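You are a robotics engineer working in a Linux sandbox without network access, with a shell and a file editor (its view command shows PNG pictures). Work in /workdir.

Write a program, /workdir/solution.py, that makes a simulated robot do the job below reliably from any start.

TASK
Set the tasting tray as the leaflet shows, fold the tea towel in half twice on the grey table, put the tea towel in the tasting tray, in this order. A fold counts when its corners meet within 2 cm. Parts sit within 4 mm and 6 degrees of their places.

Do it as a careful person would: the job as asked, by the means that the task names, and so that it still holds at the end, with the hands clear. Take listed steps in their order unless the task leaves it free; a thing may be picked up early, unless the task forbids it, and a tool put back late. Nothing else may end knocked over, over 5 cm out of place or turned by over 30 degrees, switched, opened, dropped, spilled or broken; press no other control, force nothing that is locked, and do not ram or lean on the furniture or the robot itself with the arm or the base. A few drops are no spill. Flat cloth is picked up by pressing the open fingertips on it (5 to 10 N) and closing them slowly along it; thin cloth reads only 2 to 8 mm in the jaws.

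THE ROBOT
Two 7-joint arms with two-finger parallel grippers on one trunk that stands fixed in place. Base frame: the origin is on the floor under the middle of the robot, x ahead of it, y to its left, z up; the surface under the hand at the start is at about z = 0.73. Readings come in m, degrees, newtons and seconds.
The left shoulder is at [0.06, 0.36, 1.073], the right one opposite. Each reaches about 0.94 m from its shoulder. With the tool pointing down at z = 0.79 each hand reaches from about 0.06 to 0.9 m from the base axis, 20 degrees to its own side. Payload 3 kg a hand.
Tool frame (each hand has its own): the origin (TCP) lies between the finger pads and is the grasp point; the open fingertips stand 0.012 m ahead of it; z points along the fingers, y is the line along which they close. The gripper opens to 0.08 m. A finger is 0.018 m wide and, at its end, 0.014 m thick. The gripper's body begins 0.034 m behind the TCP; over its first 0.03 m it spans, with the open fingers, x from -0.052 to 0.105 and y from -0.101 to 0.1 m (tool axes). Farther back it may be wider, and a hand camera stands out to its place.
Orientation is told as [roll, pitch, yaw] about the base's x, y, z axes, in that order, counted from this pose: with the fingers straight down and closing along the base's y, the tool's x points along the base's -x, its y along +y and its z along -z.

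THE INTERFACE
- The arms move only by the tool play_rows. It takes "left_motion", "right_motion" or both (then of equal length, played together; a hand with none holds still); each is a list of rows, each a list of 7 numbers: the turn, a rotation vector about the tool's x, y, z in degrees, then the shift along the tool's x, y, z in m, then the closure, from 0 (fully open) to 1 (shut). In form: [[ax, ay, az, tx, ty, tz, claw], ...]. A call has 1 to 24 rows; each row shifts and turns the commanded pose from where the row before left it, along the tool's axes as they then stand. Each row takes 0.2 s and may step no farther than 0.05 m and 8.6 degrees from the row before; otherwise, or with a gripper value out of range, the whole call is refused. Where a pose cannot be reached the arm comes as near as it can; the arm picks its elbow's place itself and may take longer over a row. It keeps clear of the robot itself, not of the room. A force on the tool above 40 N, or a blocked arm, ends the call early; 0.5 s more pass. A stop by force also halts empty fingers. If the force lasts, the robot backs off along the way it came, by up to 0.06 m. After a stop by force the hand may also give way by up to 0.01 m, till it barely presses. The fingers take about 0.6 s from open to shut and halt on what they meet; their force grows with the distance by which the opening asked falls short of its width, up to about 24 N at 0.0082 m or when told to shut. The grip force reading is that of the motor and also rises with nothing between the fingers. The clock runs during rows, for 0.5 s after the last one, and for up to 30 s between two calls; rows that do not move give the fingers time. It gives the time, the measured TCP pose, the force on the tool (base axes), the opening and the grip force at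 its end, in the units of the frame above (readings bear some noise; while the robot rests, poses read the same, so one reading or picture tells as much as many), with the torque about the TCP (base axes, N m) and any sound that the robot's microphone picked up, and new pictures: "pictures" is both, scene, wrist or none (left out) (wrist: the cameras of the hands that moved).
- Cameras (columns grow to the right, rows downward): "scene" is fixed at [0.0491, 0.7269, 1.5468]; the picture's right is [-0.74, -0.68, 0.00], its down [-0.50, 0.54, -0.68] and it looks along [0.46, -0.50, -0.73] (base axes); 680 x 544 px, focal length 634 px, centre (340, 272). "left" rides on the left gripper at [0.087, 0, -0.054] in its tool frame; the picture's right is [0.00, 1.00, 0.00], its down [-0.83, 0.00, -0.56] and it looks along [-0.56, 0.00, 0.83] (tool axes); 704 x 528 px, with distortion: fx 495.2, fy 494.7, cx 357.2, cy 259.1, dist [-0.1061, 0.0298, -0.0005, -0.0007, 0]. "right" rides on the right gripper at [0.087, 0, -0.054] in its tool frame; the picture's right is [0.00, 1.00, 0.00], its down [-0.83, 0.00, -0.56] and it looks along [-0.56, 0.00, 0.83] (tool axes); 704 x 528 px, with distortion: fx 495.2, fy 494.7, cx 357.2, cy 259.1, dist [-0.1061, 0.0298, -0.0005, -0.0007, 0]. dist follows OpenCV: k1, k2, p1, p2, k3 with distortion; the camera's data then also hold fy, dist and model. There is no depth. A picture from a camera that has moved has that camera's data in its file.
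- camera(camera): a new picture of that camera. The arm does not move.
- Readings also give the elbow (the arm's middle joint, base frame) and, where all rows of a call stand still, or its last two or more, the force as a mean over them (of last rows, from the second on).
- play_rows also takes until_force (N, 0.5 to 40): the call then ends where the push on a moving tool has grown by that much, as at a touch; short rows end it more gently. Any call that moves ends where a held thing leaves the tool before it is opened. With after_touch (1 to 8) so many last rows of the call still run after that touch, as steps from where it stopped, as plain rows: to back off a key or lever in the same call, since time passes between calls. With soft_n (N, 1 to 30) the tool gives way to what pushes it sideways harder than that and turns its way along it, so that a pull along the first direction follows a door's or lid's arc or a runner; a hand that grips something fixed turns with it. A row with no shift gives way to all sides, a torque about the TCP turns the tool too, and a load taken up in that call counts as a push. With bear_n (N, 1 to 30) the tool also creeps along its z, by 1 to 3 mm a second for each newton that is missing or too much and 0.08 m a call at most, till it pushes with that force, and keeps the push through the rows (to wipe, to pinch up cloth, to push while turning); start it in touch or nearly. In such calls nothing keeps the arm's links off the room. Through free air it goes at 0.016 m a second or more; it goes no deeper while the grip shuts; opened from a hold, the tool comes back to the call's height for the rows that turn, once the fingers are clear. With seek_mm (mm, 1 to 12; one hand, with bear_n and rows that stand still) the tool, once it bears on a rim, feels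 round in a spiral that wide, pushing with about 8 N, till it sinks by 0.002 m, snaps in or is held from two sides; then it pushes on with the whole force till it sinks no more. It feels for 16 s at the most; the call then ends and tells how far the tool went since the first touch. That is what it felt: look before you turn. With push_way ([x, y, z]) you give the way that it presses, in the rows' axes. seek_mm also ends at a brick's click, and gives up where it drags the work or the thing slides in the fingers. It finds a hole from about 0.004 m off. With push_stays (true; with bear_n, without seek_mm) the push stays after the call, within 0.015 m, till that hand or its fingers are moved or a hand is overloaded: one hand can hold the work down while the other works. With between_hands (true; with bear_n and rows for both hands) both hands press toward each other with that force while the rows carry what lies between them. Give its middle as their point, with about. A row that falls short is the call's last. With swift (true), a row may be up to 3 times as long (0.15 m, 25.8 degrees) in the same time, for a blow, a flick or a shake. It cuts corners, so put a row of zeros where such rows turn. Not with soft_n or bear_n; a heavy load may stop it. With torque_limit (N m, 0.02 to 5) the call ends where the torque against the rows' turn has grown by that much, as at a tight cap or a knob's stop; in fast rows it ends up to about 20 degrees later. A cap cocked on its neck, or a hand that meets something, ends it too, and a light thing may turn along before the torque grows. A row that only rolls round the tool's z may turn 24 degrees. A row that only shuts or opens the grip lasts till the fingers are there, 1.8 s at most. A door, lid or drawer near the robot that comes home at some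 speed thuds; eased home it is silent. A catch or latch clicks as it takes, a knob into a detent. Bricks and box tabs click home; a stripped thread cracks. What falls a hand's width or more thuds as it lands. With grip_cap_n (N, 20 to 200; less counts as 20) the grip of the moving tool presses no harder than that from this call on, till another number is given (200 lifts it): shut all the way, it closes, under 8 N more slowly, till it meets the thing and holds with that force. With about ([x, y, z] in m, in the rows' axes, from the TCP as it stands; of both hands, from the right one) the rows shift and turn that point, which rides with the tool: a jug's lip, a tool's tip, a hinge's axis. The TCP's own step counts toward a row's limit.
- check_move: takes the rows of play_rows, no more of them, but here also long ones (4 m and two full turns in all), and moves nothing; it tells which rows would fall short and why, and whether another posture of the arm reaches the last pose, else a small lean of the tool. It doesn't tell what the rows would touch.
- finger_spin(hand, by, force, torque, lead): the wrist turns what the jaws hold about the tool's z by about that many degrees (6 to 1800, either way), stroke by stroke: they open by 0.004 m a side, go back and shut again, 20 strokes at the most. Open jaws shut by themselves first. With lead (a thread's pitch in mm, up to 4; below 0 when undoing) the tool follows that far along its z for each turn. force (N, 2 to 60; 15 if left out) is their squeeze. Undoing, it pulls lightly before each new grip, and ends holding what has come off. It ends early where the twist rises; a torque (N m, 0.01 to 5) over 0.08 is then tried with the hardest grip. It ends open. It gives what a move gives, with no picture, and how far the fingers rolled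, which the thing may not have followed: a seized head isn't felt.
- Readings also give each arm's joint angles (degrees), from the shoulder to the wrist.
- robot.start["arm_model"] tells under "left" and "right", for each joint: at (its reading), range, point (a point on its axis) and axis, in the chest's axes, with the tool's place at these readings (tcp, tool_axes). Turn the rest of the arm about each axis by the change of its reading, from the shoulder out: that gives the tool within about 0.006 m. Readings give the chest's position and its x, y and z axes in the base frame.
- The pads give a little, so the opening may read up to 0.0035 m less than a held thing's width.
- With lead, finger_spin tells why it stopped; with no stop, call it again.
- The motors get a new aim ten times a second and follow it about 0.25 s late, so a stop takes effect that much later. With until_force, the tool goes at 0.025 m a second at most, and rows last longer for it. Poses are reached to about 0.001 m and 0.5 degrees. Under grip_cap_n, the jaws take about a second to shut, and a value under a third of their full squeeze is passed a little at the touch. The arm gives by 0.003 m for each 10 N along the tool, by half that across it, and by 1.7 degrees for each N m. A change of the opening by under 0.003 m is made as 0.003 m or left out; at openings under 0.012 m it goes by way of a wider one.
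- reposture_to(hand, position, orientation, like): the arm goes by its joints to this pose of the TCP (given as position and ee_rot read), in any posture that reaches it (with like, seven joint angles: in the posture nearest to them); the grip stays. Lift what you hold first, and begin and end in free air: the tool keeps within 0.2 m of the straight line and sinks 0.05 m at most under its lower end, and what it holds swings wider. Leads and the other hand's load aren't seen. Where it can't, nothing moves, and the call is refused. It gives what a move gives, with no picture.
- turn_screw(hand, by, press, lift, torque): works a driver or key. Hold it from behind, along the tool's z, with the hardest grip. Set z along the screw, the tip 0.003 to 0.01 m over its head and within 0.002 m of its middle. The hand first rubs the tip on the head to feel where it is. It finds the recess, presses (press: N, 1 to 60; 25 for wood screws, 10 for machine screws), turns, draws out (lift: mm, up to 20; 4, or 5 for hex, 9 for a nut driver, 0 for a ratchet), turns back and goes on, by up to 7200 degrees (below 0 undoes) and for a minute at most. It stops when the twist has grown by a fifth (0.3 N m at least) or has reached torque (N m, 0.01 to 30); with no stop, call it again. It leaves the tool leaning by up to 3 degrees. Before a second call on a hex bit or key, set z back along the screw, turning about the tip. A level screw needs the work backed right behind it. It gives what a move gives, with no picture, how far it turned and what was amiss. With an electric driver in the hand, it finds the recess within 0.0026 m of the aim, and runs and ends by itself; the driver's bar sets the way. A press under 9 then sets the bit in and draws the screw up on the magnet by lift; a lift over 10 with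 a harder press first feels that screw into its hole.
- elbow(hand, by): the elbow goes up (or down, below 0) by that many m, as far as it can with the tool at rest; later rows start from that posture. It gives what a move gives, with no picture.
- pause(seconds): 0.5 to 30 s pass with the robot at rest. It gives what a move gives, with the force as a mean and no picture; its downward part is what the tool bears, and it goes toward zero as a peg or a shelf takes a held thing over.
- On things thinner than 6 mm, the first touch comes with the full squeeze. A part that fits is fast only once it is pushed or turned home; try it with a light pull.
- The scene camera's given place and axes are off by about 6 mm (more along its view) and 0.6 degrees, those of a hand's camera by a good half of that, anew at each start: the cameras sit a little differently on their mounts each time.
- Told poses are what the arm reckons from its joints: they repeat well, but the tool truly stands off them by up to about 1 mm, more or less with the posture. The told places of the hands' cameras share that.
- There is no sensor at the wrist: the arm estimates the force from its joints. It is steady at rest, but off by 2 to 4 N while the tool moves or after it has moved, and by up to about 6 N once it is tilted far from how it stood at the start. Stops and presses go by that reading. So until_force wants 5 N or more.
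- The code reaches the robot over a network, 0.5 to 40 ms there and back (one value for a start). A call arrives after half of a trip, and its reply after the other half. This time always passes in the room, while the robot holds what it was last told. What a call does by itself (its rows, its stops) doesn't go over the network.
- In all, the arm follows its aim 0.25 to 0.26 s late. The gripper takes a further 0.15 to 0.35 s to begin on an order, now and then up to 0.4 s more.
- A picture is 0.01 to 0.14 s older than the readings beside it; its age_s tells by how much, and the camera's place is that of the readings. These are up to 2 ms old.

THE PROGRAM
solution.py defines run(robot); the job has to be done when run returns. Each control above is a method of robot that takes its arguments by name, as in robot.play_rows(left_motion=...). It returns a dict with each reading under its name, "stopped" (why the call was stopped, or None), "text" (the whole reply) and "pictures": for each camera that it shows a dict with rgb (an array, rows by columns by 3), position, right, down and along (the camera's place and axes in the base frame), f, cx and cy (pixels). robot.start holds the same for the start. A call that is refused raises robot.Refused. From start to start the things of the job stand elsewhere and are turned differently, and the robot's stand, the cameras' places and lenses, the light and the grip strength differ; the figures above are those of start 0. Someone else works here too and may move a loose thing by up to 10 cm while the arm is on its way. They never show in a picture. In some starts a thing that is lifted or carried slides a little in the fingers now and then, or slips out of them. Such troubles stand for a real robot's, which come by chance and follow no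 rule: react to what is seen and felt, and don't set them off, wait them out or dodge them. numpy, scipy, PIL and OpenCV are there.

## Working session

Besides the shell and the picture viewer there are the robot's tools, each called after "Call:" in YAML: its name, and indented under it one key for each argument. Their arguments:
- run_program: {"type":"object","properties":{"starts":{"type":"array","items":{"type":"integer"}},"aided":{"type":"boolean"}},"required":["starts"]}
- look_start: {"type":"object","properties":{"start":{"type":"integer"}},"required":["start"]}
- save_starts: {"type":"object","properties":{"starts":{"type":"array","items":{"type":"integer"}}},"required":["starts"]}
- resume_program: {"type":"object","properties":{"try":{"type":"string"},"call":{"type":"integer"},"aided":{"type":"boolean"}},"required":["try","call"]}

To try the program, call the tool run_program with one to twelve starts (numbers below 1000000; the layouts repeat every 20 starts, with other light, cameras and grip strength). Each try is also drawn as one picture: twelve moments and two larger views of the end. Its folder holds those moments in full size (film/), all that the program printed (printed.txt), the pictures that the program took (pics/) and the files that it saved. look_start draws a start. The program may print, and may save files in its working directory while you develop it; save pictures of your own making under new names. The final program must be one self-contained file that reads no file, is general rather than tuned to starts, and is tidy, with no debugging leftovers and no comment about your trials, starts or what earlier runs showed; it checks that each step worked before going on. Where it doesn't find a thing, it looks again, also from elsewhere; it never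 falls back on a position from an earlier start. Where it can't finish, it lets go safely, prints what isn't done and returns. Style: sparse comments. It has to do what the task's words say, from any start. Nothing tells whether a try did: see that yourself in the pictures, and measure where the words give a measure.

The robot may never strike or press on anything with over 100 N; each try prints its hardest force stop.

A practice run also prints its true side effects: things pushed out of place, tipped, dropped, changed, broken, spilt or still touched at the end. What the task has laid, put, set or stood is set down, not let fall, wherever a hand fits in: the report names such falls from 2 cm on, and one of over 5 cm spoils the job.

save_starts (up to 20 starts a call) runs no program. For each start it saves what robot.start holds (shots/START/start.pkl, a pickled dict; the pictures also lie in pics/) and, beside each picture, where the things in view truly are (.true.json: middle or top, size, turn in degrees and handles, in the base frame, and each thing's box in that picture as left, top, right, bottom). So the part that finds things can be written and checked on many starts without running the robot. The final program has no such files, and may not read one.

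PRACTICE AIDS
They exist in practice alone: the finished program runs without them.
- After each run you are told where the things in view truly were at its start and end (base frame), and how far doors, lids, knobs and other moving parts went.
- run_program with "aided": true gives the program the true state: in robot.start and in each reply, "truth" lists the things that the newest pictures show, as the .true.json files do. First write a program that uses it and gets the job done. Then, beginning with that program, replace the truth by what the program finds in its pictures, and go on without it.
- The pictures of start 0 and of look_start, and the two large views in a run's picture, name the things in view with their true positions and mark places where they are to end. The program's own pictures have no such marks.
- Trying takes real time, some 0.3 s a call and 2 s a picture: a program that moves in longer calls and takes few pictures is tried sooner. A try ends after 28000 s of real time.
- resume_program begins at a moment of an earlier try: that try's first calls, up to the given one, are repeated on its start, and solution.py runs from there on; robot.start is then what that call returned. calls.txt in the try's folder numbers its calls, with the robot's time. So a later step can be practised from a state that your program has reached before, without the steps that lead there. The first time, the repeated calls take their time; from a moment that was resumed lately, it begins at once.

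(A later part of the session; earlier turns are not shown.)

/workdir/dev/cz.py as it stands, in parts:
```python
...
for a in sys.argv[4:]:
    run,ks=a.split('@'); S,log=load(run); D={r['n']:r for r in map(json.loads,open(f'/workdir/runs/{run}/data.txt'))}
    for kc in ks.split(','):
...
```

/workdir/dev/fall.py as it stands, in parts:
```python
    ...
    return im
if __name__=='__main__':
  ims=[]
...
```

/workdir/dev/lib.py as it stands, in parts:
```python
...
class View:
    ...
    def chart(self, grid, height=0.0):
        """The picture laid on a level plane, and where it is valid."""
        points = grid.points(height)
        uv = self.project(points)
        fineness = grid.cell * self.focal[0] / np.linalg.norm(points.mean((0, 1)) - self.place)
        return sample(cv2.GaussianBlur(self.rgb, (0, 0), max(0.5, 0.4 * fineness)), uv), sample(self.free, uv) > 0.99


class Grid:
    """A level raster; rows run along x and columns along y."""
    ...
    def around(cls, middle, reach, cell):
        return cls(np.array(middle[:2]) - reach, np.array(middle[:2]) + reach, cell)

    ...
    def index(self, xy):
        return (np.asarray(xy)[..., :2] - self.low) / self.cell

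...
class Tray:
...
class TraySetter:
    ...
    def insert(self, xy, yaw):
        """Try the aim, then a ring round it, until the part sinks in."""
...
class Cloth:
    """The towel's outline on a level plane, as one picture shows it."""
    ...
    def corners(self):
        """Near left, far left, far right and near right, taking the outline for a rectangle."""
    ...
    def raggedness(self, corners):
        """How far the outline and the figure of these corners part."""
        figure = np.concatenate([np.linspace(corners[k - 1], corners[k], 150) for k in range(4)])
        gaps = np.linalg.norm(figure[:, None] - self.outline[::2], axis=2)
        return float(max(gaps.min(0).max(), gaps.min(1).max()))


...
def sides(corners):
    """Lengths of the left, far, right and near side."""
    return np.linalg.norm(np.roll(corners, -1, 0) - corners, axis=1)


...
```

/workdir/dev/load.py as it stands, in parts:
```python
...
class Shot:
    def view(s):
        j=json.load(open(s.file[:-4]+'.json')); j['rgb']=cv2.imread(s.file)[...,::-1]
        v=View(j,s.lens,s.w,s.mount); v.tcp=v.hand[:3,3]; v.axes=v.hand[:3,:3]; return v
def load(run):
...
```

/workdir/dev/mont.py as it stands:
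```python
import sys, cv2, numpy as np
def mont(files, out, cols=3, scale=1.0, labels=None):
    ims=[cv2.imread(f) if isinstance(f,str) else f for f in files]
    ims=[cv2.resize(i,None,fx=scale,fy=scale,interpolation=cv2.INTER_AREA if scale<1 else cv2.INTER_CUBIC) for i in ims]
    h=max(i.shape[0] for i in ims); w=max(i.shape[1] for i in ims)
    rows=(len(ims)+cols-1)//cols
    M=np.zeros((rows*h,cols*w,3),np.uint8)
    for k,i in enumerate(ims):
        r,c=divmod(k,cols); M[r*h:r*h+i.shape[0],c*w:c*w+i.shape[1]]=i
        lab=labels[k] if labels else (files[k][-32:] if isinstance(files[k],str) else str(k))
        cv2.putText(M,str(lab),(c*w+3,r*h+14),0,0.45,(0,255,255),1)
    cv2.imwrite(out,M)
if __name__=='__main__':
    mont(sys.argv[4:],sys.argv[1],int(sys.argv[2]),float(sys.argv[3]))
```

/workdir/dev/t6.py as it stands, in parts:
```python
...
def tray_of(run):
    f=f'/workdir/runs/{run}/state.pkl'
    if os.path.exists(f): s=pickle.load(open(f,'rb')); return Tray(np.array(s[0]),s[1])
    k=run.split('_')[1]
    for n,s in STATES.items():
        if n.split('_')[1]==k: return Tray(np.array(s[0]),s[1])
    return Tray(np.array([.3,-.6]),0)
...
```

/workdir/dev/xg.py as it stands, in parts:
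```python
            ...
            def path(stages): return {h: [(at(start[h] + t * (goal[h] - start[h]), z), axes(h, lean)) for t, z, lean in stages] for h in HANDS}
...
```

```bash
cd /workdir; for s in 101 103 104 106 107 109 111 100 105; do echo == $s; grep -h "LOOK 2\|scoop\|behind\|slid\|TROUBLE" runs/170_start$s/log.txt | cut -c1-130 | tail -22; done
```

```text
== 101
1751 1379 #761    slid [ 1.  -0.9  3.7]
1785 1405 #774 LOOK 2 s4t3 area 0.0336 True [153. 223. 148. 228.] [271. 271.] rag 6 
1804 1427 #783    slid [1.3 0.2 6.4]
1809 1435 #787 LOOK 2 s4t3 area 0.0333 True [230. 153. 218. 148.] [274. 266.] rag 6 
1817 1446 #792    scoop 50 51 [-1.7  1.9  0.4] [-0.2 -0.9  0.5] None
1819 1447 #793    scoop 42 40 [-1.3  0.9  0.6] [-0.2  0.4 -0.1] None
1821 1448 #794    scoop 35 34 [-0.7  1.7  0.3] [ 0.2 -0.6  0. ] None
1823 1450 #795    scoop 25 24 [-1.2  1.5 -0.3] [ 0.7  0.3 -0.1] None
1826 1451 #796    scoop 18 18 [-0.7  1.2  0.9] [-0.  -0.6  0.1] None
1841 1460 #800   behind 0.0 0.0089 
1900 1490 #812 LOOK 2 s4t3 area 0.0330 True [225. 153. 211. 153.] [265. 267.] rag 6 
== 103
 163  120 #95 TROUBLE the right hand did not arrive (stopped in row 4 (right hand): the held thing left the tool; the commanded po
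 231  187 #157 TROUBLE the caddy has moved None
 823  632 #398    slid [ 1.1 -3.1  8.8]
 858  661 #412 LOOK 2 s2t1 area 0.0335 True [152. 221. 146. 226.] [269. 268.] rag 6 
 881  677 #420    slid [4.2 0.6 4.9]
 888  685 #424 LOOK 2 s2t1 area 0.0335 True [226. 152. 221. 148.] [270. 269.] rag 7 
 897  697 #429    scoop 42 42 [ 0.2 -0.9 -1.9] [ 0.5 -0.1  0.3] None
 900  698 #430    scoop 30 28 [ 0.8 -0.6 -2.1] [-1.3 -0.3  0.4] None
 903  700 #431    scoop 22 24 [-1.6  0.  -1.3] [ 0.8  0.8 -0. ] None
 904  701 #432    scoop 18 17 [-0.9  0.9 -1.2] [ 0.2 -0.4 -0. ] None
 912  705 #436   behind 0.0 0.0041 
 985  738 #448 LOOK 2 s2t1 area 0.0349 True [227. 146. 235. 154.] [274. 277.] rag 8 
== 104
 100   56 #27 TROUBLE this is not the cup None
 196  123 #60 TROUBLE this is not the cup None
 297  192 #93 TROUBLE this is not the cup None
 367  258 #126 TROUBLE this is not the cup None
 435  322 #159 TROUBLE this is not the cup None
1140  916 #528    slid [-0.4 -2.4  5.1]
1177  944 #542 LOOK 2 s2t1 area 0.0337 True [154. 224. 148. 225.] [271. 270.] rag 6 
1195  961 #550    slid [ 2.6 -0.3  5.7]
1200  969 #554 LOOK 2 s2t1 area 0.0338 True [226. 154. 225. 146.] [271. 271.] rag 7 
1209  982 #559    scoop 49 49 [-2.7  1.3  1.6] [-0.3 -0.3  0.6] None
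1211  983 #560    scoop 41 39 [-2.3  1.2  1. ] [-0.   0.6  0.3] None
1213  984 #561    scoop 34 33 [-0.4  1.3  0.7] [ 0.2 -0.   0.2] None
1216  985 #562    scoop 24 22 [-1.4  0.5  1.2] [ 0.   0.2 -0.3] None
1219  987 #563    scoop 18 18 [-0.8  1.5  0.6] [-0.  -0.2 -0.1] None
1227  992 #567   behind 0.0 0.004 
1285 1021 #579 LOOK 2 s2t1 area 0.0349 True [230. 145. 234. 156.] [277. 275.] rag 10 
== 106
1203  886 #509    slid [-3.  -2.7  3.3]
1238  915 #523 LOOK 2 s3t2 area 0.0341 True [154. 227. 150. 226.] [273. 273.] rag 9 
1255  932 #531    slid [2.5 0.4 5. ]
1261  939 #535 LOOK 2 s3t2 area 0.0342 True [228. 154. 226. 151.] [273. 273.] rag 8 
1270  950 #541    slid [3.  1.4 5. ]
1276  958 #545 LOOK 2 s3t2 area 0.0340 True [227. 154. 224. 151.] [274. 271.] rag 9 
1285  970 #550    scoop 42 42 [-0.9  0.5  0.2] [ 0.   0.2 -0.7] None
1289  971 #551    scoop 30 28 [-1.   0.3 -0.4] [0.3 0.8 0.8] None
1291  972 #552    scoop 22 22 [ 1.2  0.2 -0.4] [-0.4 -0.4  0.4] None
1294  974 #553    scoop 18 16 [-0.4 -0.4  0.7] [ 0.7  0.  -0.4] None
1304  978 #557   behind 0.0 0.0041 
1358 1008 #569 LOOK 2 s3t2 area 0.0346 True [233. 143. 234. 151.] [275. 277.] rag 4 
== 107
 987  778 #475 TROUBLE the towel is not in the fingers
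1176  932 #550 TROUBLE the towel is not in the fingers
1773 1468 #820    slid [ 0.3 -4.4  3.4]
1809 1494 #833 LOOK 2 s5t4 area 0.0338 True [153. 226. 150. 230.] [274. 273.] rag 7 
1827 1510 #841    slid [-0.3 -0.7  3.7]
1832 1518 #845 LOOK 2 s5t4 area 0.0341 True [231. 154. 226. 150.] [273. 275.] rag 8 
1841 1534 #850    scoop 49 49 [-1.5  0.2 -0.3] [ 0.1 -0.3  0.4] None
1843 1535 #851    scoop 40 39 [-1.  -0.7  0. ] [-0.9  0.3 -1. ] None
1846 1537 #852    scoop 34 33 [-2.3  0.4  0.2] [0.5 0.  0.2] None
1848 1538 #853    scoop 24 22 [-0.6 -0.4 -0.1] [-0.2 -0.3  0.4] None
1851 1539 #854    scoop 18 17 [ 0.5 -0.2  0.4] [-0.   0.  -0.3] None
1860 1544 #858   behind 0.0 0.004 
1914 1573 #870 LOOK 2 s5t4 area 0.0347 True [227. 146. 235. 154.] [274. 276.] rag 8 
== 109
 897  658 #431 TROUBLE the left hand did not arrive (None)
1320 1048 #634    slid [ 0.3 -1.4  4.3]
1354 1074 #647 LOOK 2 s5t4 area 0.0340 True [155. 222. 148. 228.] [271. 271.] rag 5 
1371 1091 #655    slid [0.7 0.1 4.5]
1377 1099 #659 LOOK 2 s5t4 area 0.0340 True [226. 154. 224. 148.] [271. 271.] rag 6 
1385 1110 #665    slid [1.4 1.  5.2]
1391 1117 #669 LOOK 2 s5t4 area 0.0340 True [227. 155. 223. 148.] [271. 272.] rag 7 
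1399 1128 #674    scoop 64 64 [-3.4 -0.3  0.7] [-0.4 -0.3 -0. ] None
1402 1129 #675    scoop 58 58 [-1.2 -0.1 -0.1] [ 0.2 -0.  -0.2] None
1404 1130 #676    scoop 52 50 [-1.9 -0.6  0. ] [0.1 0.7 0.3] None
1406 1132 #677    scoop 37 36 [-2.3 -0.4 -0.3] [ 0.2 -0.3 -0.5] None
1410 1133 #678    scoop 18 17 [-0.2 -0.2  0.6] [ 0.3 -1.2  0.7] None
1419 1138 #682   behind 0.0 0.0055 
1472 1166 #694 LOOK 2 s5t4 area 0.0336 True [213. 149. 236. 156.] [276. 266.] rag 8 
== 111
1070  744 #442 TROUBLE the fingers did not reach the towel
1261  921 #532    slid [2.2 1.9 2.5]
1295  950 #546 LOOK 2 s3t2 area 0.0336 True [155. 223. 153. 222.] [270. 271.] rag 5 
1312  967 #554    slid [ 2.3 -0.5  6.4]
1318  976 #558 LOOK 2 s3t2 area 0.0336 True [223. 155. 223. 148.] [270. 270.] rag 4 
1325  988 #563    scoop 64 64 [-1.3 -0.2  0.1] [-1.5  0.   2.7] None
1327  989 #564    scoop 58 57 [-2.  -0.9 -1.3] [-0.   0.8  0.4] None
1329  991 #565    scoop 52 52 [-2.  -0.3 -2.4] [ 0.  -0.5 -0.1] None
1332  993 #566    scoop 37 36 [-2.2 -1.1 -1.6] [ 0.3  0.1 -0.1] None
1336  995 #567    scoop 18 16 [ 0.7 -0.8 -0.3] [ 0.5 -0.3 -0.1] None
1346 1000 #571   behind 0.0 0.0053 
1404 1030 #583 LOOK 2 s3t2 area 0.0350 True [230. 145. 233. 155.] [275. 277.] rag 8 
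== 100
1127  961 #568    slid [-0.2  0.4  3.4]
1161  988 #581 LOOK 2 s4t3 area 0.0341 True [147. 219. 145. 223.] [267. 263.] rag 11 
1181 1004 #589    slid [ 1.4 -0.2  3.7]
1187 1012 #593 LOOK 2 s4t3 area 0.0343 True [222. 144. 219. 145.] [261. 266.] rag 12 
1195 1023 #599    slid [ 0.1 -1.3  3.5]
1200 1030 #603 LOOK 2 s4t3 area 0.0337 True [216. 144. 215. 152.] [261. 262.] rag 8 
1211 1042 #609    slid [-0.2  2.3  3.5]
1217 1051 #613 LOOK 2 s4t3 area 0.0330 True [214. 145. 211. 155.] [260. 260.] rag 9 
1226 1063 #618    scoop 42 42 [-1.6 -1.4 -0.3] [-0.2 -0.7 -0.1] None
1230 1065 #619    scoop 30 29 [-2.8 -0.3  0.4] [ 0.3 -0.1  0.5] None
1233 1067 #620    scoop 22 22 [-2.  -1.1 -0.9] [ 0.3 -0.1 -0.2] None
1236 1068 #621    scoop 18 18 [-0.6 -0.8  0.3] [-0.2  0.3 -0. ] None
1245 1073 #625   behind 0.0 0.0042 
1299 1102 #637 LOOK 2 s4t3 area 0.0385 True [220. 148. 237. 150.] [264. 281.] rag 15 
1353 1140 #653 LOOK 2 s4t3 area 0.0227 True [107. 151. 112. 199.] [203. 207.] rag 25 
2054 1680 #928 TROUBLE the towel is not in the fingers
2193 1816 #995 TROUBLE the towel is not in the fingers
== 105
 107   58 #29 TROUBLE the cup has moved None
 210  134 #70 TROUBLE the right hand did not arrive (stopped in row 5 (right hand): the held thing left the tool; the commanded po
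1084  826 #495 TROUBLE the towel is not in the fingers
1753 1431 #804    slid [-0.2  0.4  5.8]
1787 1459 #817 LOOK 2 s2t1 area 0.0336 True [153. 225. 145. 225.] [272. 268.] rag 6 
1809 1475 #825    slid [ 2.8 -1.   4.2]
1816 1483 #829 LOOK 2 s2t1 area 0.0336 True [226. 153. 226. 145.] [269. 272.] rag 8 
1825 1495 #835    slid [ 0.5 -1.4  4.3]
1831 1503 #839 LOOK 2 s2t1 area 0.0335 True [225. 153. 225. 145.] [269. 271.] rag 8 
1839 1515 #844    scoop 42 42 [ 0.6 -1.3 -1.1] [-0.2 -0.4 -0.1] None
1843 1516 #845    scoop 30 28 [ 0.3 -1.9 -0.4] [0.5 0.3 0.6] None
1845 1518 #846    scoop 22 22 [-1.1 -0.2 -0.8] [-0.5  0.9 -0.5] None
1848 1519 #847    scoop 18 17 [-0.4 -0.7 -0.2] [ 0.7 -0.  -0.1] None
1857 1523 #851   behind 0.0 0.0039 
1910 1553 #863 LOOK 2 s2t1 area 0.0359 True [234. 152. 238. 154.] [279. 283.] rag 6 
1953 1585 #879 LOOK 2 s2t1 area 0.0190 True [136. 166.  89. 141.] [209. 163.] rag 30 
```

```bash
cd /workdir; head -150 runs/170_start102/log.txt | grep -v "probe\|hold \|mount\|sight" | tail -42 | cut -c1-260; echo; grep -v "probe\|mount\|sight" runs/170_start108/log.txt | sed -n 25,75p | cut -c1-200; echo; grep -B3 -A25 "plan caddy lid" runs/170_start109/log.txt | head -40| cut -c1-200
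```

```text
 759  630 #366   guesses [(0.34, array([ 325., -467.,  783.]), 28), (0.32, array([ 792., -230.,  755.]), 89), (0.31, array([ 788., -182.,  753.]), 86), (0.3, array([ 358., -577.,  749.]), 84), (0.24, array([ 361., -464.,  786.]), 164), (0.22, array([ 391., -56
 778  660 #374   tipped 0.22 [ 338. -464.  763.] 68 -97 None
 783  667 #376   parts {'caddy': (0.92, [0.455, -0.25])}
 786  670 #378   parts {'caddy': (0.91, [0.456, -0.249]), 'caddy lid': (0.95, [0.497, -0.057])}
 789  673 #380   parts {'caddy': (0.92, [0.45, -0.25]), 'caddy lid': (0.92, [0.492, -0.059])}
 793  678 #382   parts {'caddy': (0.74, [0.459, -0.247]), 'caddy lid': (0.94, [0.499, -0.057])}
 797  681 #384   parts {'caddy': (0.94, [0.453, -0.248]), 'caddy lid': (0.94, [0.495, -0.057])}
 801  684 #386   parts {'caddy lid': (0.95, [0.496, -0.06])}
 804  688 #388   parts {'caddy': (0.59, [0.449, -0.251])}
 804  688 #388 TROUBLE the sand timer was not found None
 808  692 #391 tray 0.9 Tray(row=array([ 0.46014142, -0.41836128]), yaw=1.0)
 840  710 #405   guesses [(0.35, array([ 327., -462.,  782.]), 21), (0.34, array([ 788., -199.,  782.]), 26), (0.33, array([ 794., -230.,  753.]), 86), (0.28, array([ 358., -577.,  749.]), 83), (0.28, array([ 360., -468.,  793.]), 17), (0.27, array([ 361., -57
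 857  737 #413   tipped 0.24 [ 331. -456.  775.] 75 -93 None
 861  744 #415   parts {'caddy': (0.92, [0.455, -0.249])}
 864  747 #417   parts {'caddy': (0.91, [0.457, -0.249]), 'caddy lid': (0.95, [0.497, -0.057])}
 868  751 #419   parts {'caddy': (0.93, [0.451, -0.252]), 'caddy lid': (0.93, [0.493, -0.06])}
 872  756 #421   parts {'caddy': (0.6, [0.458, -0.248]), 'caddy lid': (0.95, [0.501, -0.057])}
 875  759 #423   parts {'caddy': (0.94, [0.454, -0.248]), 'caddy lid': (0.94, [0.495, -0.056])}
 878  762 #425   parts {'caddy lid': (0.95, [0.496, -0.06])}
 882  765 #427   parts {'caddy': (0.6, [0.448, -0.251])}
 882  765 #427 TROUBLE the sand timer was not found None
 887  769 #430 tray 0.9 Tray(row=array([ 0.46029328, -0.41835123]), yaw=1.0)
 915  787 #444   guesses [(0.35, array([ 324., -469.,  790.]), 26), (0.33, array([ 793., -230.,  754.]), 91), (0.32, array([ 790., -182.,  753.]), 85), (0.29, array([ 359., -576.,  750.]), 83), (0.28, array([ 360., -466.,  794.]), 17), (0.23, array([ 408., -59
 931  813 #452   tipped 0.22 [ 339. -470.  758.] 68 -97 None
 936  820 #454   parts {'caddy': (0.91, [0.454, -0.25])}
 940  823 #456   parts {'caddy': (0.92, [0.456, -0.249]), 'caddy lid': (0.95, [0.497, -0.057])}
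 944  826 #458   parts {'caddy': (0.93, [0.451, -0.252]), 'caddy lid': (0.93, [0.492, -0.061])}
 948  830 #460   parts {'caddy': (0.63, [0.459, -0.248]), 'caddy lid': (0.95, [0.5, -0.058])}
 951  832 #462   parts {'caddy': (0.94, [0.453, -0.248]), 'caddy lid': (0.94, [0.494, -0.056])}
 954  835 #464   parts {'caddy lid': (0.95, [0.498, -0.059])}
 957  838 #466   parts {'caddy': (0.59, [0.448, -0.252])}
 957  838 #466 TROUBLE the sand timer was not found None
 960  842 #469 tray 0.91 Tray(row=array([ 0.45944514, -0.41834117]), yaw=1.0)
 988  860 #483   guesses [(0.34, array([ 322., -473.,  784.]), 29), (0.33, array([ 792., -231.,  757.]), 93), (0.31, array([ 359., -579.,  748.]), 96), (0.3, array([ 788., -182.,  755.]), 91), (0.28, array([ 359., -467.,  792.]), 16), (0.23, array([ 409., -594
1005  884 #491   tipped 0.22 [ 335. -468.  768.] 69 -97 None
1010  891 #493   parts {'caddy': (0.91, [0.454, -0.249])}
1014  895 #495   parts {'caddy': (0.91, [0.456, -0.25]), 'caddy lid': (0.95, [0.497, -0.057])}
1017  898 #497   parts {'caddy': (0.93, [0.451, -0.25]), 'caddy lid': (0.92, [0.493, -0.059])}
1021  902 #499   parts {'caddy': (0.72, [0.458, -0.246]), 'caddy lid': (0.95, [0.5, -0.056])}
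1024  905 #501   parts {'caddy': (0.94, [0.453, -0.248]), 'caddy lid': (0.93, [0.494, -0.056])}
1028  908 #503   parts {'caddy lid': (0.96, [0.496, -0.06])}
1031  912 #505   parts {'caddy': (0.6, [0.448, -0.25])}

 177  123 #93    hold 0.97 0.94 -0.1
 179  124 #95    hold 0.99 0.95 -0.1
 181  127 #98   home 0.6 [-0.9  0.7  1. ]
 182  127 #99    hold 0.98 0.94 -0.1
 187  132 #105   inspect cup lid (array([-0.9,  0.7,  1. ]), [0.98, 0.92]) None
 190  134 #107   parts {'sand timer': (0.92, [0.584, 0.018]), 'caddy': (0.94, [0.577, -0.04]), 'caddy lid': (0.95, [0.666, 0.025])}
 190  134 #107  plan sand timer 0.27 0 0 80
 196  143 #115   grip 0.031 [ 0.1  0.6 75.7]
 201  149 #118    hold 0.98 0.98 -0.1
 205  150 #120    hold 0.99 0.97 -0.1
 208  153 #124    hold 0.98 0.95 -0.1
 212  156 #129    hold 0.98 0.96 -0.1
 216  160 #134    hold 0.99 0.96 -0.1
 219  164 #137   home 0.9 [-1.8 -0.5  0.6]
 220  164 #138    hold 0.98 0.95 -0.1
 225  171 #144   inspect sand timer (array([0.8, 0.3, 0.8]), [1.0, 1.0]) None
 229  173 #146   parts {'caddy': (0.95, [0.577, -0.04]), 'caddy lid': (0.95, [0.666, 0.024])}
 229  173 #146  plan caddy 0.64 18 0 -50
 237  182 #154   grip 0.0384 [-11.1   0.6  38.3]
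 239  186 #156 TROUBLE the right hand did not arrive (stopped in row 9 (right hand): the held thing left the tool; the commanded pose is now the measured one) None
 244  191 #161 tray 0.9 Tray(row=array([ 0.46023439, -0.31270538]), yaw=0.5)
 304  205 #175   guesses [(0.64, array([ 594., -184.,  749.]), 89), (0.64, array([ 594., -184.,  749.]), 89), (0.64, array([ 594., -184.,  749.]), 89), (0.61, array([ 593., -184.,  752.]), 90), (0.4, 
 325  231 #183   tipped 0.69 [ 593. -186.  750.] 91 91 None
 327  231 #183   stand up 1.63 right 56 0.83 -269 -20 [ 0.45848909 -0.112713    0.73      ]
 334  244 #190   grip 0.0379 [19.5  3.  34. ]
 340  252 #194    hold 0.91 0.94 0.2
 346  260 #201   parts {'caddy lid': (0.95, [0.666, 0.025])}
 350  262 #203   parts {'caddy': (0.81, [0.461, -0.115]), 'caddy lid': (0.96, [0.668, 0.024])}
 350  262 #203  plan caddy 0.74 18 30 -50
 357  272 #213   grip 0.0379 [-10.9   0.6  38. ]
 362  277 #216    hold 0.96 0.97 -0.1
 364  278 #218    hold 0.88 0.95 -0.7
 368  280 #222    hold 0.87 0.96 -0.7
 371  283 #226    hold 0.87 0.96 -0.7
 375  286 #231    hold 0.81 0.96 -0.7
 379  290 #237    hold 0.97 0.97 -0.7
 383  294 #243    hold 0.82 0.96 -1.3
 386  298 #246   home 1.5 [-1.  -0.9  1.7]
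 386  298 #247    hold 0.85 0.96 -1.3
 391  304 #253   inspect caddy (array([ 0.7, -0.2, -0.8]), [0.71, 0.52]) None
 394  307 #255   parts {'caddy lid': (0.95, [0.666, 0.024])}
 395  307 #255  plan caddy lid 0.48 0 0 70
 401  317 #263   grip 0.013 [-0.5  0.6 22.7]
 407  322 #266    hold -0.17 0.88 5.0
 409  324 #268    hold 0.86 0.86 5.3
 413  326 #272    hold 0.87 0.87 5.0
 417  330 #278    hold 0.89 0.89 5.0
 420  333 #282    hold 0.87 0.87 5.0
 423  335 #286    hold 0.86 0.86 5.0
 428  339 #292    hold 0.89 0.89 5.0
 432  343 #298    hold 0.88 0.88 5.0

 255  194 #170    hold 0.97 0.95 -0.1
 261  200 #176   inspect caddy (array([ 1.4, -0.4, -1.2]), [0.99, 1.0]) None
 267  204 #178   parts {'caddy lid': (0.93, [0.555, 0.07])}
 268  204 #178  plan caddy lid 0.85 18 0 -30
 276  214 #188   grip 0.013 [-5.5 -1.  25.3]
 281  219 #191    hold 0.98 0.97 -0.1
 281  219 #191   sight [0.5 0.1]
 283  220 #193    hold 0.97 0.96 -0.1
 285  222 #195   probe [0. 0.] 2.0 [ 0.7 -1.2  5.7]
 286  223 #197    hold 0.78 0.78 -0.4
 288  225 #199   probe [1.6 0. ] 1.4 [-1.5  0.8  6. ]
 290  226 #201    hold 0.81 0.81 -0.4
 294  229 #205   probe [0.8 1.4] 1.5 [-1.2 -2.   6.6]
 295  230 #207    hold 0.79 0.79 -0.4
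 297  232 #209   probe [-0.8  1.4] 1.6 [-2.2 -0.9  6.6]
 299  232 #211    hold 0.78 0.78 -0.4
 300  234 #213   probe [-1.6  0. ] 1.7 [-1.9  0.1  6.6]
 302  235 #215    hold 0.67 0.67 -0.4
 303  237 #217   probe [-0.8 -1.4] 2.3 [-1.2  0.   3.2]
 305  238 #218   home 3.5 [-0.3 -1.5  3.2]
 306  238 #219    hold 0.41 0.57 -3.4
 306  238 #219    swung 0.85 -2.4 6.0
 311  244 #225   inspect caddy lid (array([-0.4,  0.6,  3. ]), [0.77, 0.8]) None
 313  245 #227 tray 0.88 Tray(row=array([ 0.35861043, -0.31470101]), yaw=0.0)
 313  245 #227 TRAYDONE
 313  245 #227 LOOK variants {}
 317  251 #230 LOOK 0 s0t0 area 0.0261 True [118. 282.  48. 266.] [284. 284.] rag 24 
 327  260 #234    press [(17.7, 4)]
 336  263 #237   pinched [0.0034]
```

```bash
cd /workdir; grep -n -A14 "plan sand timer" runs/170_start102/log.txt | head -40 | cut -c1-260; echo; grep -n -A75 "plan caddy lid" runs/170_start108/log.txt | head -110 | cut -c1-200; head -40 runs/170_start104/log.txt | cut -c1-250; cat dev/pics.py dev/load.py
```

```text
39: 185  130 #103  plan sand timer 0.27 0 0 -80
40- 193  140 #111   grip 0.0309 [ 0.1 -1.4 76.2]
41- 195  142 #113 TROUBLE the right hand did not arrive (stopped in row 4 (right hand): the held thing left the tool; the commanded pose is now the measured one) None
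42- 199  148 #118 tray 0.93 Tray(row=array([ 0.45907841, -0.41743164]), yaw=1.0)
43- 250  166 #132   guesses [(0.35, array([ 320., -479.,  781.]), 54), (0.32, array([ 788., -205.,  805.]), 136), (0.31, array([ 792., -184.,  750.]), 91), (0.29, array([ 358., -576.,  749.]), 83), (0.26, array([ 358., -465.,  794.]), 17), (0.25, array([ 407.,
44- 273  193 #140   tipped 0.23 [ 332. -469.  775.] 73 -96 None
45- 280  199 #142   parts {'caddy': (0.91, [0.456, -0.249])}
46- 285  202 #144   parts {'caddy': (0.92, [0.456, -0.249]), 'caddy lid': (0.94, [0.499, -0.056])}
47- 289  206 #146   parts {'caddy': (0.92, [0.451, -0.25]), 'caddy lid': (0.91, [0.493, -0.059])}
48- 294  211 #148   parts {'caddy': (0.66, [0.459, -0.248]), 'caddy lid': (0.95, [0.5, -0.057])}
49- 298  214 #150   parts {'caddy': (0.94, [0.454, -0.248]), 'caddy lid': (0.93, [0.495, -0.056])}
50- 302  218 #152   parts {'caddy lid': (0.94, [0.496, -0.06])}
51- 307  221 #154   parts {'caddy': (0.64, [0.449, -0.251])}
52- 307  221 #154 TROUBLE the sand timer was not found None
53- 310  224 #157 tray 0.9 Tray(row=array([ 0.46023027, -0.41842159]), yaw=1.0)

88: 395  307 #255  plan caddy lid 0.48 0 0 70
89- 401  317 #263   grip 0.013 [-0.5  0.6 22.7]
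90- 407  322 #266    hold -0.17 0.88 5.0
91- 407  322 #266   sight [ 0.6 -1.3]
92- 409  324 #268    hold 0.86 0.86 5.3
93- 411  326 #270   probe [0. 0.] -0.1 [-5.2  0.3 15.1]
94- 413  326 #272    hold 0.87 0.87 5.0
95- 416  330 #276   probe [1.6 0. ] -0.3 [-2.6  1.4 14. ]
96- 417  330 #278    hold 0.89 0.89 5.0
97- 419  332 #280   probe [0.8 1.4] -0.3 [-3.2 -3.1 14.8]
98- 420  333 #282    hold 0.87 0.87 5.0
99- 422  335 #284   probe [-0.8  1.4] -0.4 [-4.4 -1.  14. ]
100- 423  335 #286    hold 0.86 0.86 5.0
101- 426  339 #290   probe [-1.6  0. ] -0.2 [-4.4 -1.1 14.8]
102- 428  339 #292    hold 0.89 0.89 5.0
103- 430  343 #296   probe [-0.8 -1.4] -0.6 [-2.2  2.4 14.2]
104- 432  343 #298    hold 0.88 0.88 5.0
105- 434  345 #300   probe [ 0.8 -1.4] -0.2 [-4.   0.2  9.5]
106- 435  346 #302    hold 0.89 0.89 5.0
107- 437  348 #305   probe [2.6 1.5] -0.3 [-3.5 -0.4 14.1]
108- 439  349 #307    hold 0.89 0.89 5.0
109- 442  352 #311   probe [0. 3.] -0.2 [-1.9  0.4 13.2]
110- 443  353 #313    hold 0.86 0.86 5.0
111- 445  355 #315   probe [-2.6  1.5] -0.2 [-2.8  0.5 13.7]
112- 446  356 #317    hold 0.9 0.9 5.0
113- 448  358 #319   probe [-2.6 -1.5] -0.2 [-6.3  1.3 15.2]
114- 450  359 #321    hold 0.91 0.91 5.0
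115- 453  361 #324   probe [-0. -3.] -0.5 [-2.5 -0.4 13.6]
116- 455  362 #326    hold 0.89 0.89 5.0
117- 457  364 #329   probe [ 2.6 -1.5] -0.2 [-3.3 -1.2 14.2]
118- 458  365 #330 TROUBLE the caddy lid does not go in None
119- 462  370 #333    hold 0.89 0.89 5.0
120- 472  382 #342 tray 0.84 Tray(row=array([ 0.46057687, -0.31238518]), yaw=1.0)
121- 475  385 #344   parts {'caddy lid': (0.98, [0.46, -0.115])}
122: 476  385 #344  plan caddy lid 0.62 0 -40 70
123- 483  394 #352   grip 0.013 [-0.5  0.2 22.8]
124- 490  399 #355    hold 0.9 0.89 -0.1
125- 490  399 #355   sight [-0.1 -2.2]
126- 491  400 #357    hold 0.88 0.88 -0.1
127- 493  402 #359   probe [0. 0.] -0.4 [-3.4 -0.3 14.8]
128- 495  403 #361    hold 0.83 0.86 -0.1
129- 497  405 #363   probe [1.6 0. ] -0.3 [-1.1 -1.1 12.2]
130- 498  406 #365    hold 0.85 0.87 -0.1
131- 501  409 #368   probe [0.8 1.4] -0.3 [-5.3  1.5 15.9]
132- 502  409 #370    hold 0.84 0.87 -0.1
133- 505  413 #374   probe [-0.8  1.4] -0.3 [-2.2 -0.4 15. ]
134- 507  413 #376    hold 0.79 0.83 -0.1
135- 509  416 #379   probe [-1.6  0. ] -0.2 [-3.5  0.2 12.5]
136- 511  416 #381    hold 0.8 0.82 -0.1
137- 512  418 #383   probe [-0.8 -1.4] -0.2 [-3.9 -1.4 15.1]
138- 514  419 #385    hold 0.87 0.91 -0.1
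139- 515  421 #387   probe [ 0.8 -1.4] -0.4 [-4.3 -0.9 14.4]
140- 517  422 #389    hold 0.86 0.9 -0.1
141- 519  424 #391   probe [2.6 1.5] -0.3 [-4.1  0.  14.5]
142- 520  424 #393    hold 0.82 0.86 -0.1
143- 522  426 #395   probe [0. 3.] -0.3 [-3.5  1.4 17.2]
144- 524  427 #397    hold 0.79 0.84 2.6
145- 525  429 #399   probe [-2.6  1.5] -0.3 [-3.1  0.6 14.2]
146- 527  429 #401    hold 0.86 0.91 -0.1
147- 529  432 #404   probe [-2.6 -1.5] -0.1 [-2.3 -2.1 14.6]
148- 531  433 #406    hold 0.83 0.87 -0.1
149- 533  435 #409   probe [-0. -3.] -0.2 [-3.9  0.1 14.2]
150- 534  436 #411    hold 0.82 0.88 -0.1
151- 537  439 #415   probe [ 2.6 -1.5] -0.5 [-4.2 -1.1 14.2]
152- 538  440 #416 TROUBLE the caddy lid does not go in None
153- 542  445 #419    hold 0.84 0.9 -0.1
154- 552  457 #428 tray 0.84 Tray(row=array([ 0.46162992, -0.31260953]), yaw=1.0)
155- 555  460 #430   parts {'caddy lid': (0.98, [0.459, -0.115])}
156: 555  460 #430  plan caddy lid 0.62 0 -40 70
157- 562  468 #438   grip 0.013 [-0.7  0.6 22.8]
158- 567  474 #441    hold 0.04 0.93 2.6
159- 567  474 #441   sight [-0.6 -2. ]
160- 569  475 #443    hold 0.93 0.93 2.6
161- 572  478 #447   probe [0. 0.] -0.6 [-3.1  0.8 17.2]
162- 574  479 #449    hold 0.92 0.92 2.6
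163- 577  482 #453   probe [1.6 0. ] -0.3 [-6.2  0.8 16.7]
164- 578  483 #455    hold 0.91 0.91 2.6
165- 580  485 #457   probe [0.8 1.4] -0.4 [-3.8  2.7 12.2]
166- 581  486 #459    hold 0.89 0.89 2.6
167- 583  487 #461   probe [-0.8  1.4] -0.4 [-5.1  0.9 12.5]
168- 584  488 #463    hold 0.88 0.88 2.6
169- 586  490 #465   probe [-1.6  0. ] -0.4 [-3.1  1.6 12.4]
170- 587  491 #467    hold 0.93 0.93 2.6
171- 590  494 #471   probe [-0.8 -1.4] -0.5 [-5.2 -0.8 13.2]
172- 591  495 #473    hold 0.92 0.92 2.6
173- 593  496 #475   probe [ 0.8 -1.4] -0.2 [-4.2 -0.7 13.1]
174- 594  497 #477    hold 0.92 0.92 2.6
175- 596  500 #481   probe [2.6 1.5] -0.4 [-4.6 -0.4 18.1]
176- 598  501 #483    hold 0.89 0.89 2.6
177- 600  504 #486   probe [0. 3.] -0.5 [-1.1 -0.8  8. ]
178- 601  504 #488    hold 0.86 0.86 2.6
179- 603  506 #490   probe [-2.6  1.5] -0.2 [-3.2  2.4 15.7]
180- 605  507 #492    hold 0.91 0.91 2.6
181- 606  509 #494   probe [-2.6 -1.5] -0.1 [-4.6  0.  12.8]
182- 608  510 #496    hold 0.92 0.92 2.6
183- 610  512 #499   probe [-0. -3.] -0.3 [-3.4  0.3 12.8]
184- 612  513 #501    hold 0.94 0.94 2.6
185- 614  515 #504   probe [ 2.6 -1.5] -0.3 [-4.3 -3.2 13.8]
186- 615  516 #505 TROUBLE the caddy lid does not go in None
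187- 619  521 #508    hold 0.94 0.94 2.6
188- 629  533 #517 tray 0.83 Tray(row=array([ 0.4611582 , -0.31264557]), yaw=1.0)
189- 633  536 #519   parts {'caddy lid': (0.97, [0.459, -0.117])}
190: 633  536 #519  plan caddy lid 0.62 0 -40 70
191- 640  544 #527   grip 0.013 [-0.7  0.2 23.1]
192- 645  550 #530    hold 0.91 0.89 -0.1
193- 645  550 #530   sight [-0.5 -1.7]
194- 647  551 #532    hold 0.92 0.9 -0.1
195- 649  553 #534   probe [0. 0.] -0.1 [-3.8  0.3 14.8]
196- 651  554 #536    hold 0.88 0.88 -0.1
197- 653  556 #538   probe [1.6 0. ] -0.1 [-6.1 -0.4 12.4]
   4    4 #3 tray 0.82 Tray(row=array([ 0.409, -0.319]), yaw=0.0)
  16   14 #9 mount right [-0.9 -1.6 -3.3 -5.8  7.9  1.2] 0.12 [3, 3, 3, 3] {0.0: 12}
  20   14 #9 mount right [-0.8 -1.6 -3.4 -5.7  7.7  1.4] 0.13 [3, 3, 3, 3] {0.0: 12}
  39   19 #11   parts {'cup': (0.35, None), 'basket': (0.35, None), 'cup lid': (0.92, [0.584, 0.075]), 'sand timer': (0.93, [0.49, -0.112]), 'caddy': (0.92, [0.395, -0.096]), 'caddy lid': (0.95, [0.576, -0.08])}
  54   24 #13   parts {'cup': (1.0, [0.667, -0.098]), 'basket': (0.73, [0.428, 0.02]), 'cup lid': (0.88, [0.583, 0.075]), 'sand timer': (0.91, [0.49, -0.111]), 'caddy': (0.9, [0.395, -0.096]), 'caddy lid': (0.95, [0.576, -0.079])}
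  67   39 #20 mount left [ 3.  -1.6  5.   4.4 -0.9  0.8] 0.64 [6, 5, 4] {0.0: 15}
  70   39 #20 mount left [ 3.  -1.6  4.9  4.6 -0.8  1.1] 0.58 [6, 5, 4] {0.0: 15}
  87   46 #23   parts {'cup': (0.35, None), 'basket': (0.35, None), 'cup lid': (0.91, [0.584, 0.076]), 'sand timer': (0.92, [0.491, -0.111]), 'caddy': (0.92, [0.395, -0.096]), 'caddy lid': (0.94, [0.576, -0.079])}
  96   50 #25   parts {'cup': (1.0, [0.667, -0.098]), 'basket': (0.58, [0.428, 0.02]), 'cup lid': (0.9, [0.583, 0.075]), 'sand timer': (0.9, [0.489, -0.111]), 'caddy': (0.89, [0.395, -0.096]), 'caddy lid': (0.95, [0.576, -0.08])}
  97   50 #25  plan cup 0.02 0 0 0
 100   56 #27 TROUBLE this is not the cup None
 105   62 #32 tray 0.92 Tray(row=array([ 0.40847276, -0.31576077]), yaw=-0.5)
 161   79 #46   guesses [(0.73, array([668., -98., 763.]), 1), (0.59, array([ 678., -100.,  770.]), 157), (0.39, array([429., 204., 761.]), 97), (0.38, array([496., 206., 771.]), 54), (0.35, array([495., 175., 769.]), 53), (0.3, array([436., 189., 78
 179  108 #54   tipped 0.75 [667. -97. 763.] 0 -166 None
 186  114 #56   parts {'cup': (0.35, None), 'basket': (0.35, None), 'cup lid': (0.9, [0.583, 0.075]), 'sand timer': (0.93, [0.49, -0.112]), 'caddy': (0.92, [0.395, -0.097]), 'caddy lid': (0.95, [0.575, -0.08])}
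 193  117 #58   parts {'cup': (1.0, [0.667, -0.098]), 'basket': (0.66, [0.428, 0.021]), 'cup lid': (0.88, [0.582, 0.075]), 'sand timer': (0.9, [0.489, -0.111]), 'caddy': (0.91, [0.395, -0.095]), 'caddy lid': (0.95, [0.576, -0.079])}
 194  117 #58  plan cup 0.03 0 0 0
 196  123 #60 TROUBLE this is not the cup None
 201  128 #65 tray 0.93 Tray(row=array([ 0.40847276, -0.31576077]), yaw=0.0)
 256  146 #79   guesses [(0.76, array([668., -98., 763.]), 0), (0.57, array([677., -99., 772.]), 160), (0.39, array([428., 204., 763.]), 98), (0.38, array([519., 211., 773.]), 104), (0.37, array([497., 206., 772.]), 56), (0.29, array([442., 186., 788
 280  175 #87   tipped 0.75 [667. -97. 764.] 0 176 None
 288  182 #89   parts {'cup': (0.35, None), 'basket': (0.35, None), 'cup lid': (0.91, [0.583, 0.075]), 'sand timer': (0.92, [0.49, -0.112]), 'caddy': (0.92, [0.395, -0.097]), 'caddy lid': (0.95, [0.575, -0.08])}
 293  186 #91   parts {'cup': (0.98, [0.667, -0.099]), 'basket': (0.71, [0.428, 0.021]), 'cup lid': (0.9, [0.583, 0.075]), 'sand timer': (0.9, [0.489, -0.111]), 'caddy': (0.9, [0.395, -0.096]), 'caddy lid': (0.95, [0.576, -0.08])}
 294  186 #91  plan cup 0.03 0 0 0
 297  192 #93 TROUBLE this is not the cup None
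 302  197 #98 tray 0.92 Tray(row=array([ 0.40847276, -0.31576077]), yaw=0.0)
 337  215 #112   guesses [(0.75, array([668., -97., 762.]), 0), (0.6, array([678., -99., 769.]), 160), (0.38, array([519., 213., 770.]), 104), (0.38, array([428., 204., 762.]), 97), (0.37, array([496., 207., 771.]), 53), (0.29, array([436., 191., 782
 353  241 #120   tipped 0.76 [667. -97. 764.] 1 -77 None
 359  248 #122   parts {'cup': (0.35, None), 'basket': (0.35, None), 'cup lid': (0.91, [0.583, 0.075]), 'sand timer': (0.93, [0.49, -0.112]), 'caddy': (0.92, [0.395, -0.096]), 'caddy lid': (0.94, [0.575, -0.08])}
 363  252 #124   parts {'cup': (1.0, [0.667, -0.098]), 'basket': (0.49, [0.428, 0.021]), 'cup lid': (0.9, [0.583, 0.075]), 'sand timer': (0.9, [0.489, -0.111]), 'caddy': (0.9, [0.395, -0.095]), 'caddy lid': (0.95, [0.576, -0.079])}
 364  252 #124  plan cup 0.03 0 0 0
 367  258 #126 TROUBLE this is not the cup None
 371  263 #131 tray 0.92 Tray(row=array([ 0.40847276, -0.31576077]), yaw=0.0)
 404  279 #145   guesses [(0.75, array([667., -98., 763.]), 0), (0.68, array([669., -97., 765.]), 5), (0.38, array([428., 204., 763.]), 97), (0.37, array([504., 204., 775.]), 107), (0.35, array([505., 180., 775.]), 48), (0.28, array([431., 183., 770.
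 420  306 #153   tipped 0.75 [667. -98. 764.] 1 63 None
 426  312 #155   parts {'cup': (0.35, None), 'basket': (0.35, None), 'cup lid': (0.91, [0.584, 0.075]), 'sand timer': (0.93, [0.49, -0.112]), 'caddy': (0.92, [0.395, -0.096]), 'caddy lid': (0.94, [0.576, -0.079])}
 431  316 #157   parts {'cup': (0.97, [0.666, -0.097]), 'basket': (0.9, [0.428, 0.02]), 'cup lid': (0.89, [0.582, 0.075]), 'sand timer': (0.89, [0.488, -0.11]), 'caddy': (0.9, [0.395, -0.095]), 'caddy lid': (0.95, [0.576, -0.079])}
 431  316 #157  plan cup 0.03 0 0 0
 435  322 #159 TROUBLE this is not the cup None
 438  327 #164 tray 0.92 Tray(row=array([ 0.40847276, -0.31576077]), yaw=0.0)
import sys; sys.path.insert(0,'/workdir/dev')
from load import *
# pics.py scale cols run@n,n,... (scene pictures are cropped round the table)
scale,cols=float(sys.argv[1]),int(sys.argv[2]); out=[];names=[]
for a in sys.argv[3:]:
    run,ks=a.split('@'); d=f'/workdir/runs/{run}'
    fs=[f for f in sorted(os.listdir(d+'/pics'),key=lambda f:int(f.split('_')[0])) if f.endswith('.png') and not f.startswith('000')]
    ns=[int(l.split()[0][1:]) for l in open(d+'/trace.txt') if ' camera {' in l]
    F=dict(zip(ns,fs[-len(ns):]))
    for k in ks.split(','):
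        f=F[int(k)]; im=cv2.imread(d+'/pics/'+f)
        if 'scene' in f: im=cv2.resize(im[60:420,100:580],(704,528),interpolation=cv2.INTER_CUBIC)
        out.append(im); names.append(f'{run}@{k}')
mont(out,'/workdir/view/a.png',cols,scale,names)
import sys,os,re,json,cv2,numpy as np
sys.path.insert(0,'/workdir/dev')
from lib import *
from mont import mont
np.set_printoptions(precision=1,suppress=True,linewidth=220)
def nums(s): return np.array([float(x) for x in s.replace(',',' ').split()])
class Shot:
    def view(s):
        j=json.load(open(s.file[:-4]+'.json')); j['rgb']=cv2.imread(s.file)[...,::-1]
        v=View(j,s.lens,s.w,s.mount); v.tcp=v.hand[:3,3]; v.axes=v.hand[:3,:3]; return v
def load(run):
    d=f'/workdir/runs/{run}'
    fs=[f for f in sorted(os.listdir(d+'/pics'),key=lambda f:int(f.split('_')[0])) if f.endswith('.png') and not f.startswith('000')]
    mount={h:np.zeros(6) for h in HANDS}
    log=open(d+'/log.txt').read().splitlines()
    for l in log:
        m=re.search(r'mount (\w+) \[([^]]*)\]',l)
        if m: mount[m[1]]=nums(m[2])*1e-3
    last={}; out={}
    fs=fs[-sum(' camera {' in l for l in open(d+'/trace.txt')):]
    import pickle
    k=int(run.split('start')[1])
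    if os.path.exists(d+'/lens.pkl'): lens=pickle.load(open(d+'/lens.pkl','rb'))
    else:
        class R: start=pickle.load(open(f'/workdir/shots/{k}/start.pkl','rb'))
        lens=Arms(R).lens
    for l in open(d+'/trace.txt'):
        for m in re.finditer(r'([LR])\[\d+ \[[^]]*\] c[\d.]+\] p\[([^]]*)\] r\[([^]]*)\] f\[[^]]*\] w([\d.]+)',l):
            last['left' if m[1]=='L' else 'right']=(nums(m[2]),nums(m[3]),float(m[4]))
        m=re.match(r"#(\d+) [\d.]+ camera \{'camera': '(\w+)'",l)
        if m:
            s=Shot(); s.file=f'{d}/pics/{fs.pop(0)}'; s.hand=m[2]
            if m[2] in last:
                s.p,s.r,s.w=last[m[2]]; s.mount=mount[m[2]]; s.lens=lens[m[2]]; out[int(m[1])]=s
    return out,log
```

```bash
cd /workdir; cat > /tmp/v.py <<'EOF'
import sys; sys.path.insert(0,'/workdir/dev')
from load import *
import pickle
def cloth(run,n,reach=.3):
    S=load(run)[0]; v=S[n].view()
    row,yaw,edge,leaf,mount,_=pickle.load(open(f'/workdir/runs/{run}/state.pkl','rb'))
    D=[json.loads(l) for l in open(f'/workdir/runs/{run}/data.txt')]
    d=[d for d in D if d['n']==n and d['tag']=='look'][0]
    xy=np.mean(d['corners'],0); g=Grid.around(xy,reach,.001); c=Cloth(v,g,Tray(row,yaw))
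    return v,g,c
def draw(run,n,reach=.3,z=1):
    v,g,c=cloth(run,n,reach)
    im=np.ascontiguousarray(v.chart(g,.003)[0][...,::-1].clip(0,255).astype(np.uint8))
    im=cv2.resize(im,None,fx=z,fy=z,interpolation=cv2.INTER_CUBIC)
    cv2.polylines(im,[((g.index(c.outline)[:,::-1]+.5)*z).astype(np.int32)],True,(0,0,255),1)
    k=c.corners()
    for p in k: cv2.circle(im,tuple(((g.index(p)[::-1]+.5)*z).astype(int).tolist()),3,(255,0,0),-1)
    print(run,n,sides(k)*1e3,c.raggedness(k)*1e3)
    return im[::-1,::-1].copy()
if __name__=='__main__':
    reach,z,cols=float(sys.argv[1]),int(sys.argv[2]),int(sys.argv[3]); out=[];names=[]
    for a in sys.argv[4:]:
        run,ks=a.split('@')
        for k in ks.split(','): out.append(draw(run,int(k),reach,z)); names.append(run+'@'+k)
    mont(out,'/workdir/view/a.png',cols,1,names)
EOF
python3 /tmp/v.py .27 1 3 170_start110@345,396,460 170_start105@458,1120 170_start100@425; sed -n 108,114p runs/170_start102/trace.txt | cut -c1-300
```

```text
170_start110 345 [293.9 445.7 286.3 447. ] 17.322863846473236
170_start110 396 [295.6 436.2 288.4 446.5] 31.58898829243917
170_start110 460 [294.7 448.3 286.4 446.5] 15.560610968812082
170_start105 458 [295.4 444.7 287.8 447.3] 13.15523899156045
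170_start105 1120 [293.6 440.1 292.3 443.4] 20.955678328325174
170_start100 425 [286.7 435.2 275.3 445.3] 11.255510592671138
#108 137.5 play_rows R[7 [-0.2 -0.5 30.6] c0.34] p[ 0.4563 -0.1554  0.8051] r[-0.2  0.2 -0.2] f[ 1.1 -0.6 -0.5] w0.0530 g0 {'until_force': 12} 
#109 138.2 play_rows R[1 [-0.1  1.1 -0.9] c0.34] p[ 0.4565 -0.1537  0.806 ] r[ 0.1 -0.3 -0.2] f[ 0.3 -0.7 -0.7] w0.0530 g0 {} 
#110 139.8 play_rows R[1 [0. 0. 0.] c1.00] p[ 0.4564 -0.1537  0.806 ] r[ 0.1 -0.2 -0.2] f[ 0.2 -0.8 -0.7] w0.0309 g26 {} 
#111 139.8 camera {'camera': 'right'} 
#112 141.0 play_rows R[3 [ -0.1   0.  -16. ] c1.00] p[ 0.4564 -0.1547  0.8215] r[ 0.1 -0.2 -0.2] f[-0.2 -0.5  0.2] w0.0309 g26 {} 
#113 142.4 play_rows R[17 [-237.4 -289.6  -29.5] c1.00] p[ 0.4636 -0.16    0.8522] r[ 0.1 -0.3 -1.6] f[-0.1 -0.6  0. ] w0.0000 g20 {} stopped in row 4 (right hand): the held thing left the tool; the commanded pose is now the measured one
#114 143.5 play_rows R[1 [0. 0. 0.] c0.85] p[ 0.4639 -0.1603  0.8517] r[ 0.1 -0.3 -1.7] f[-0.7 -1.1 -0.5] w0.0121 g0 {} 
```

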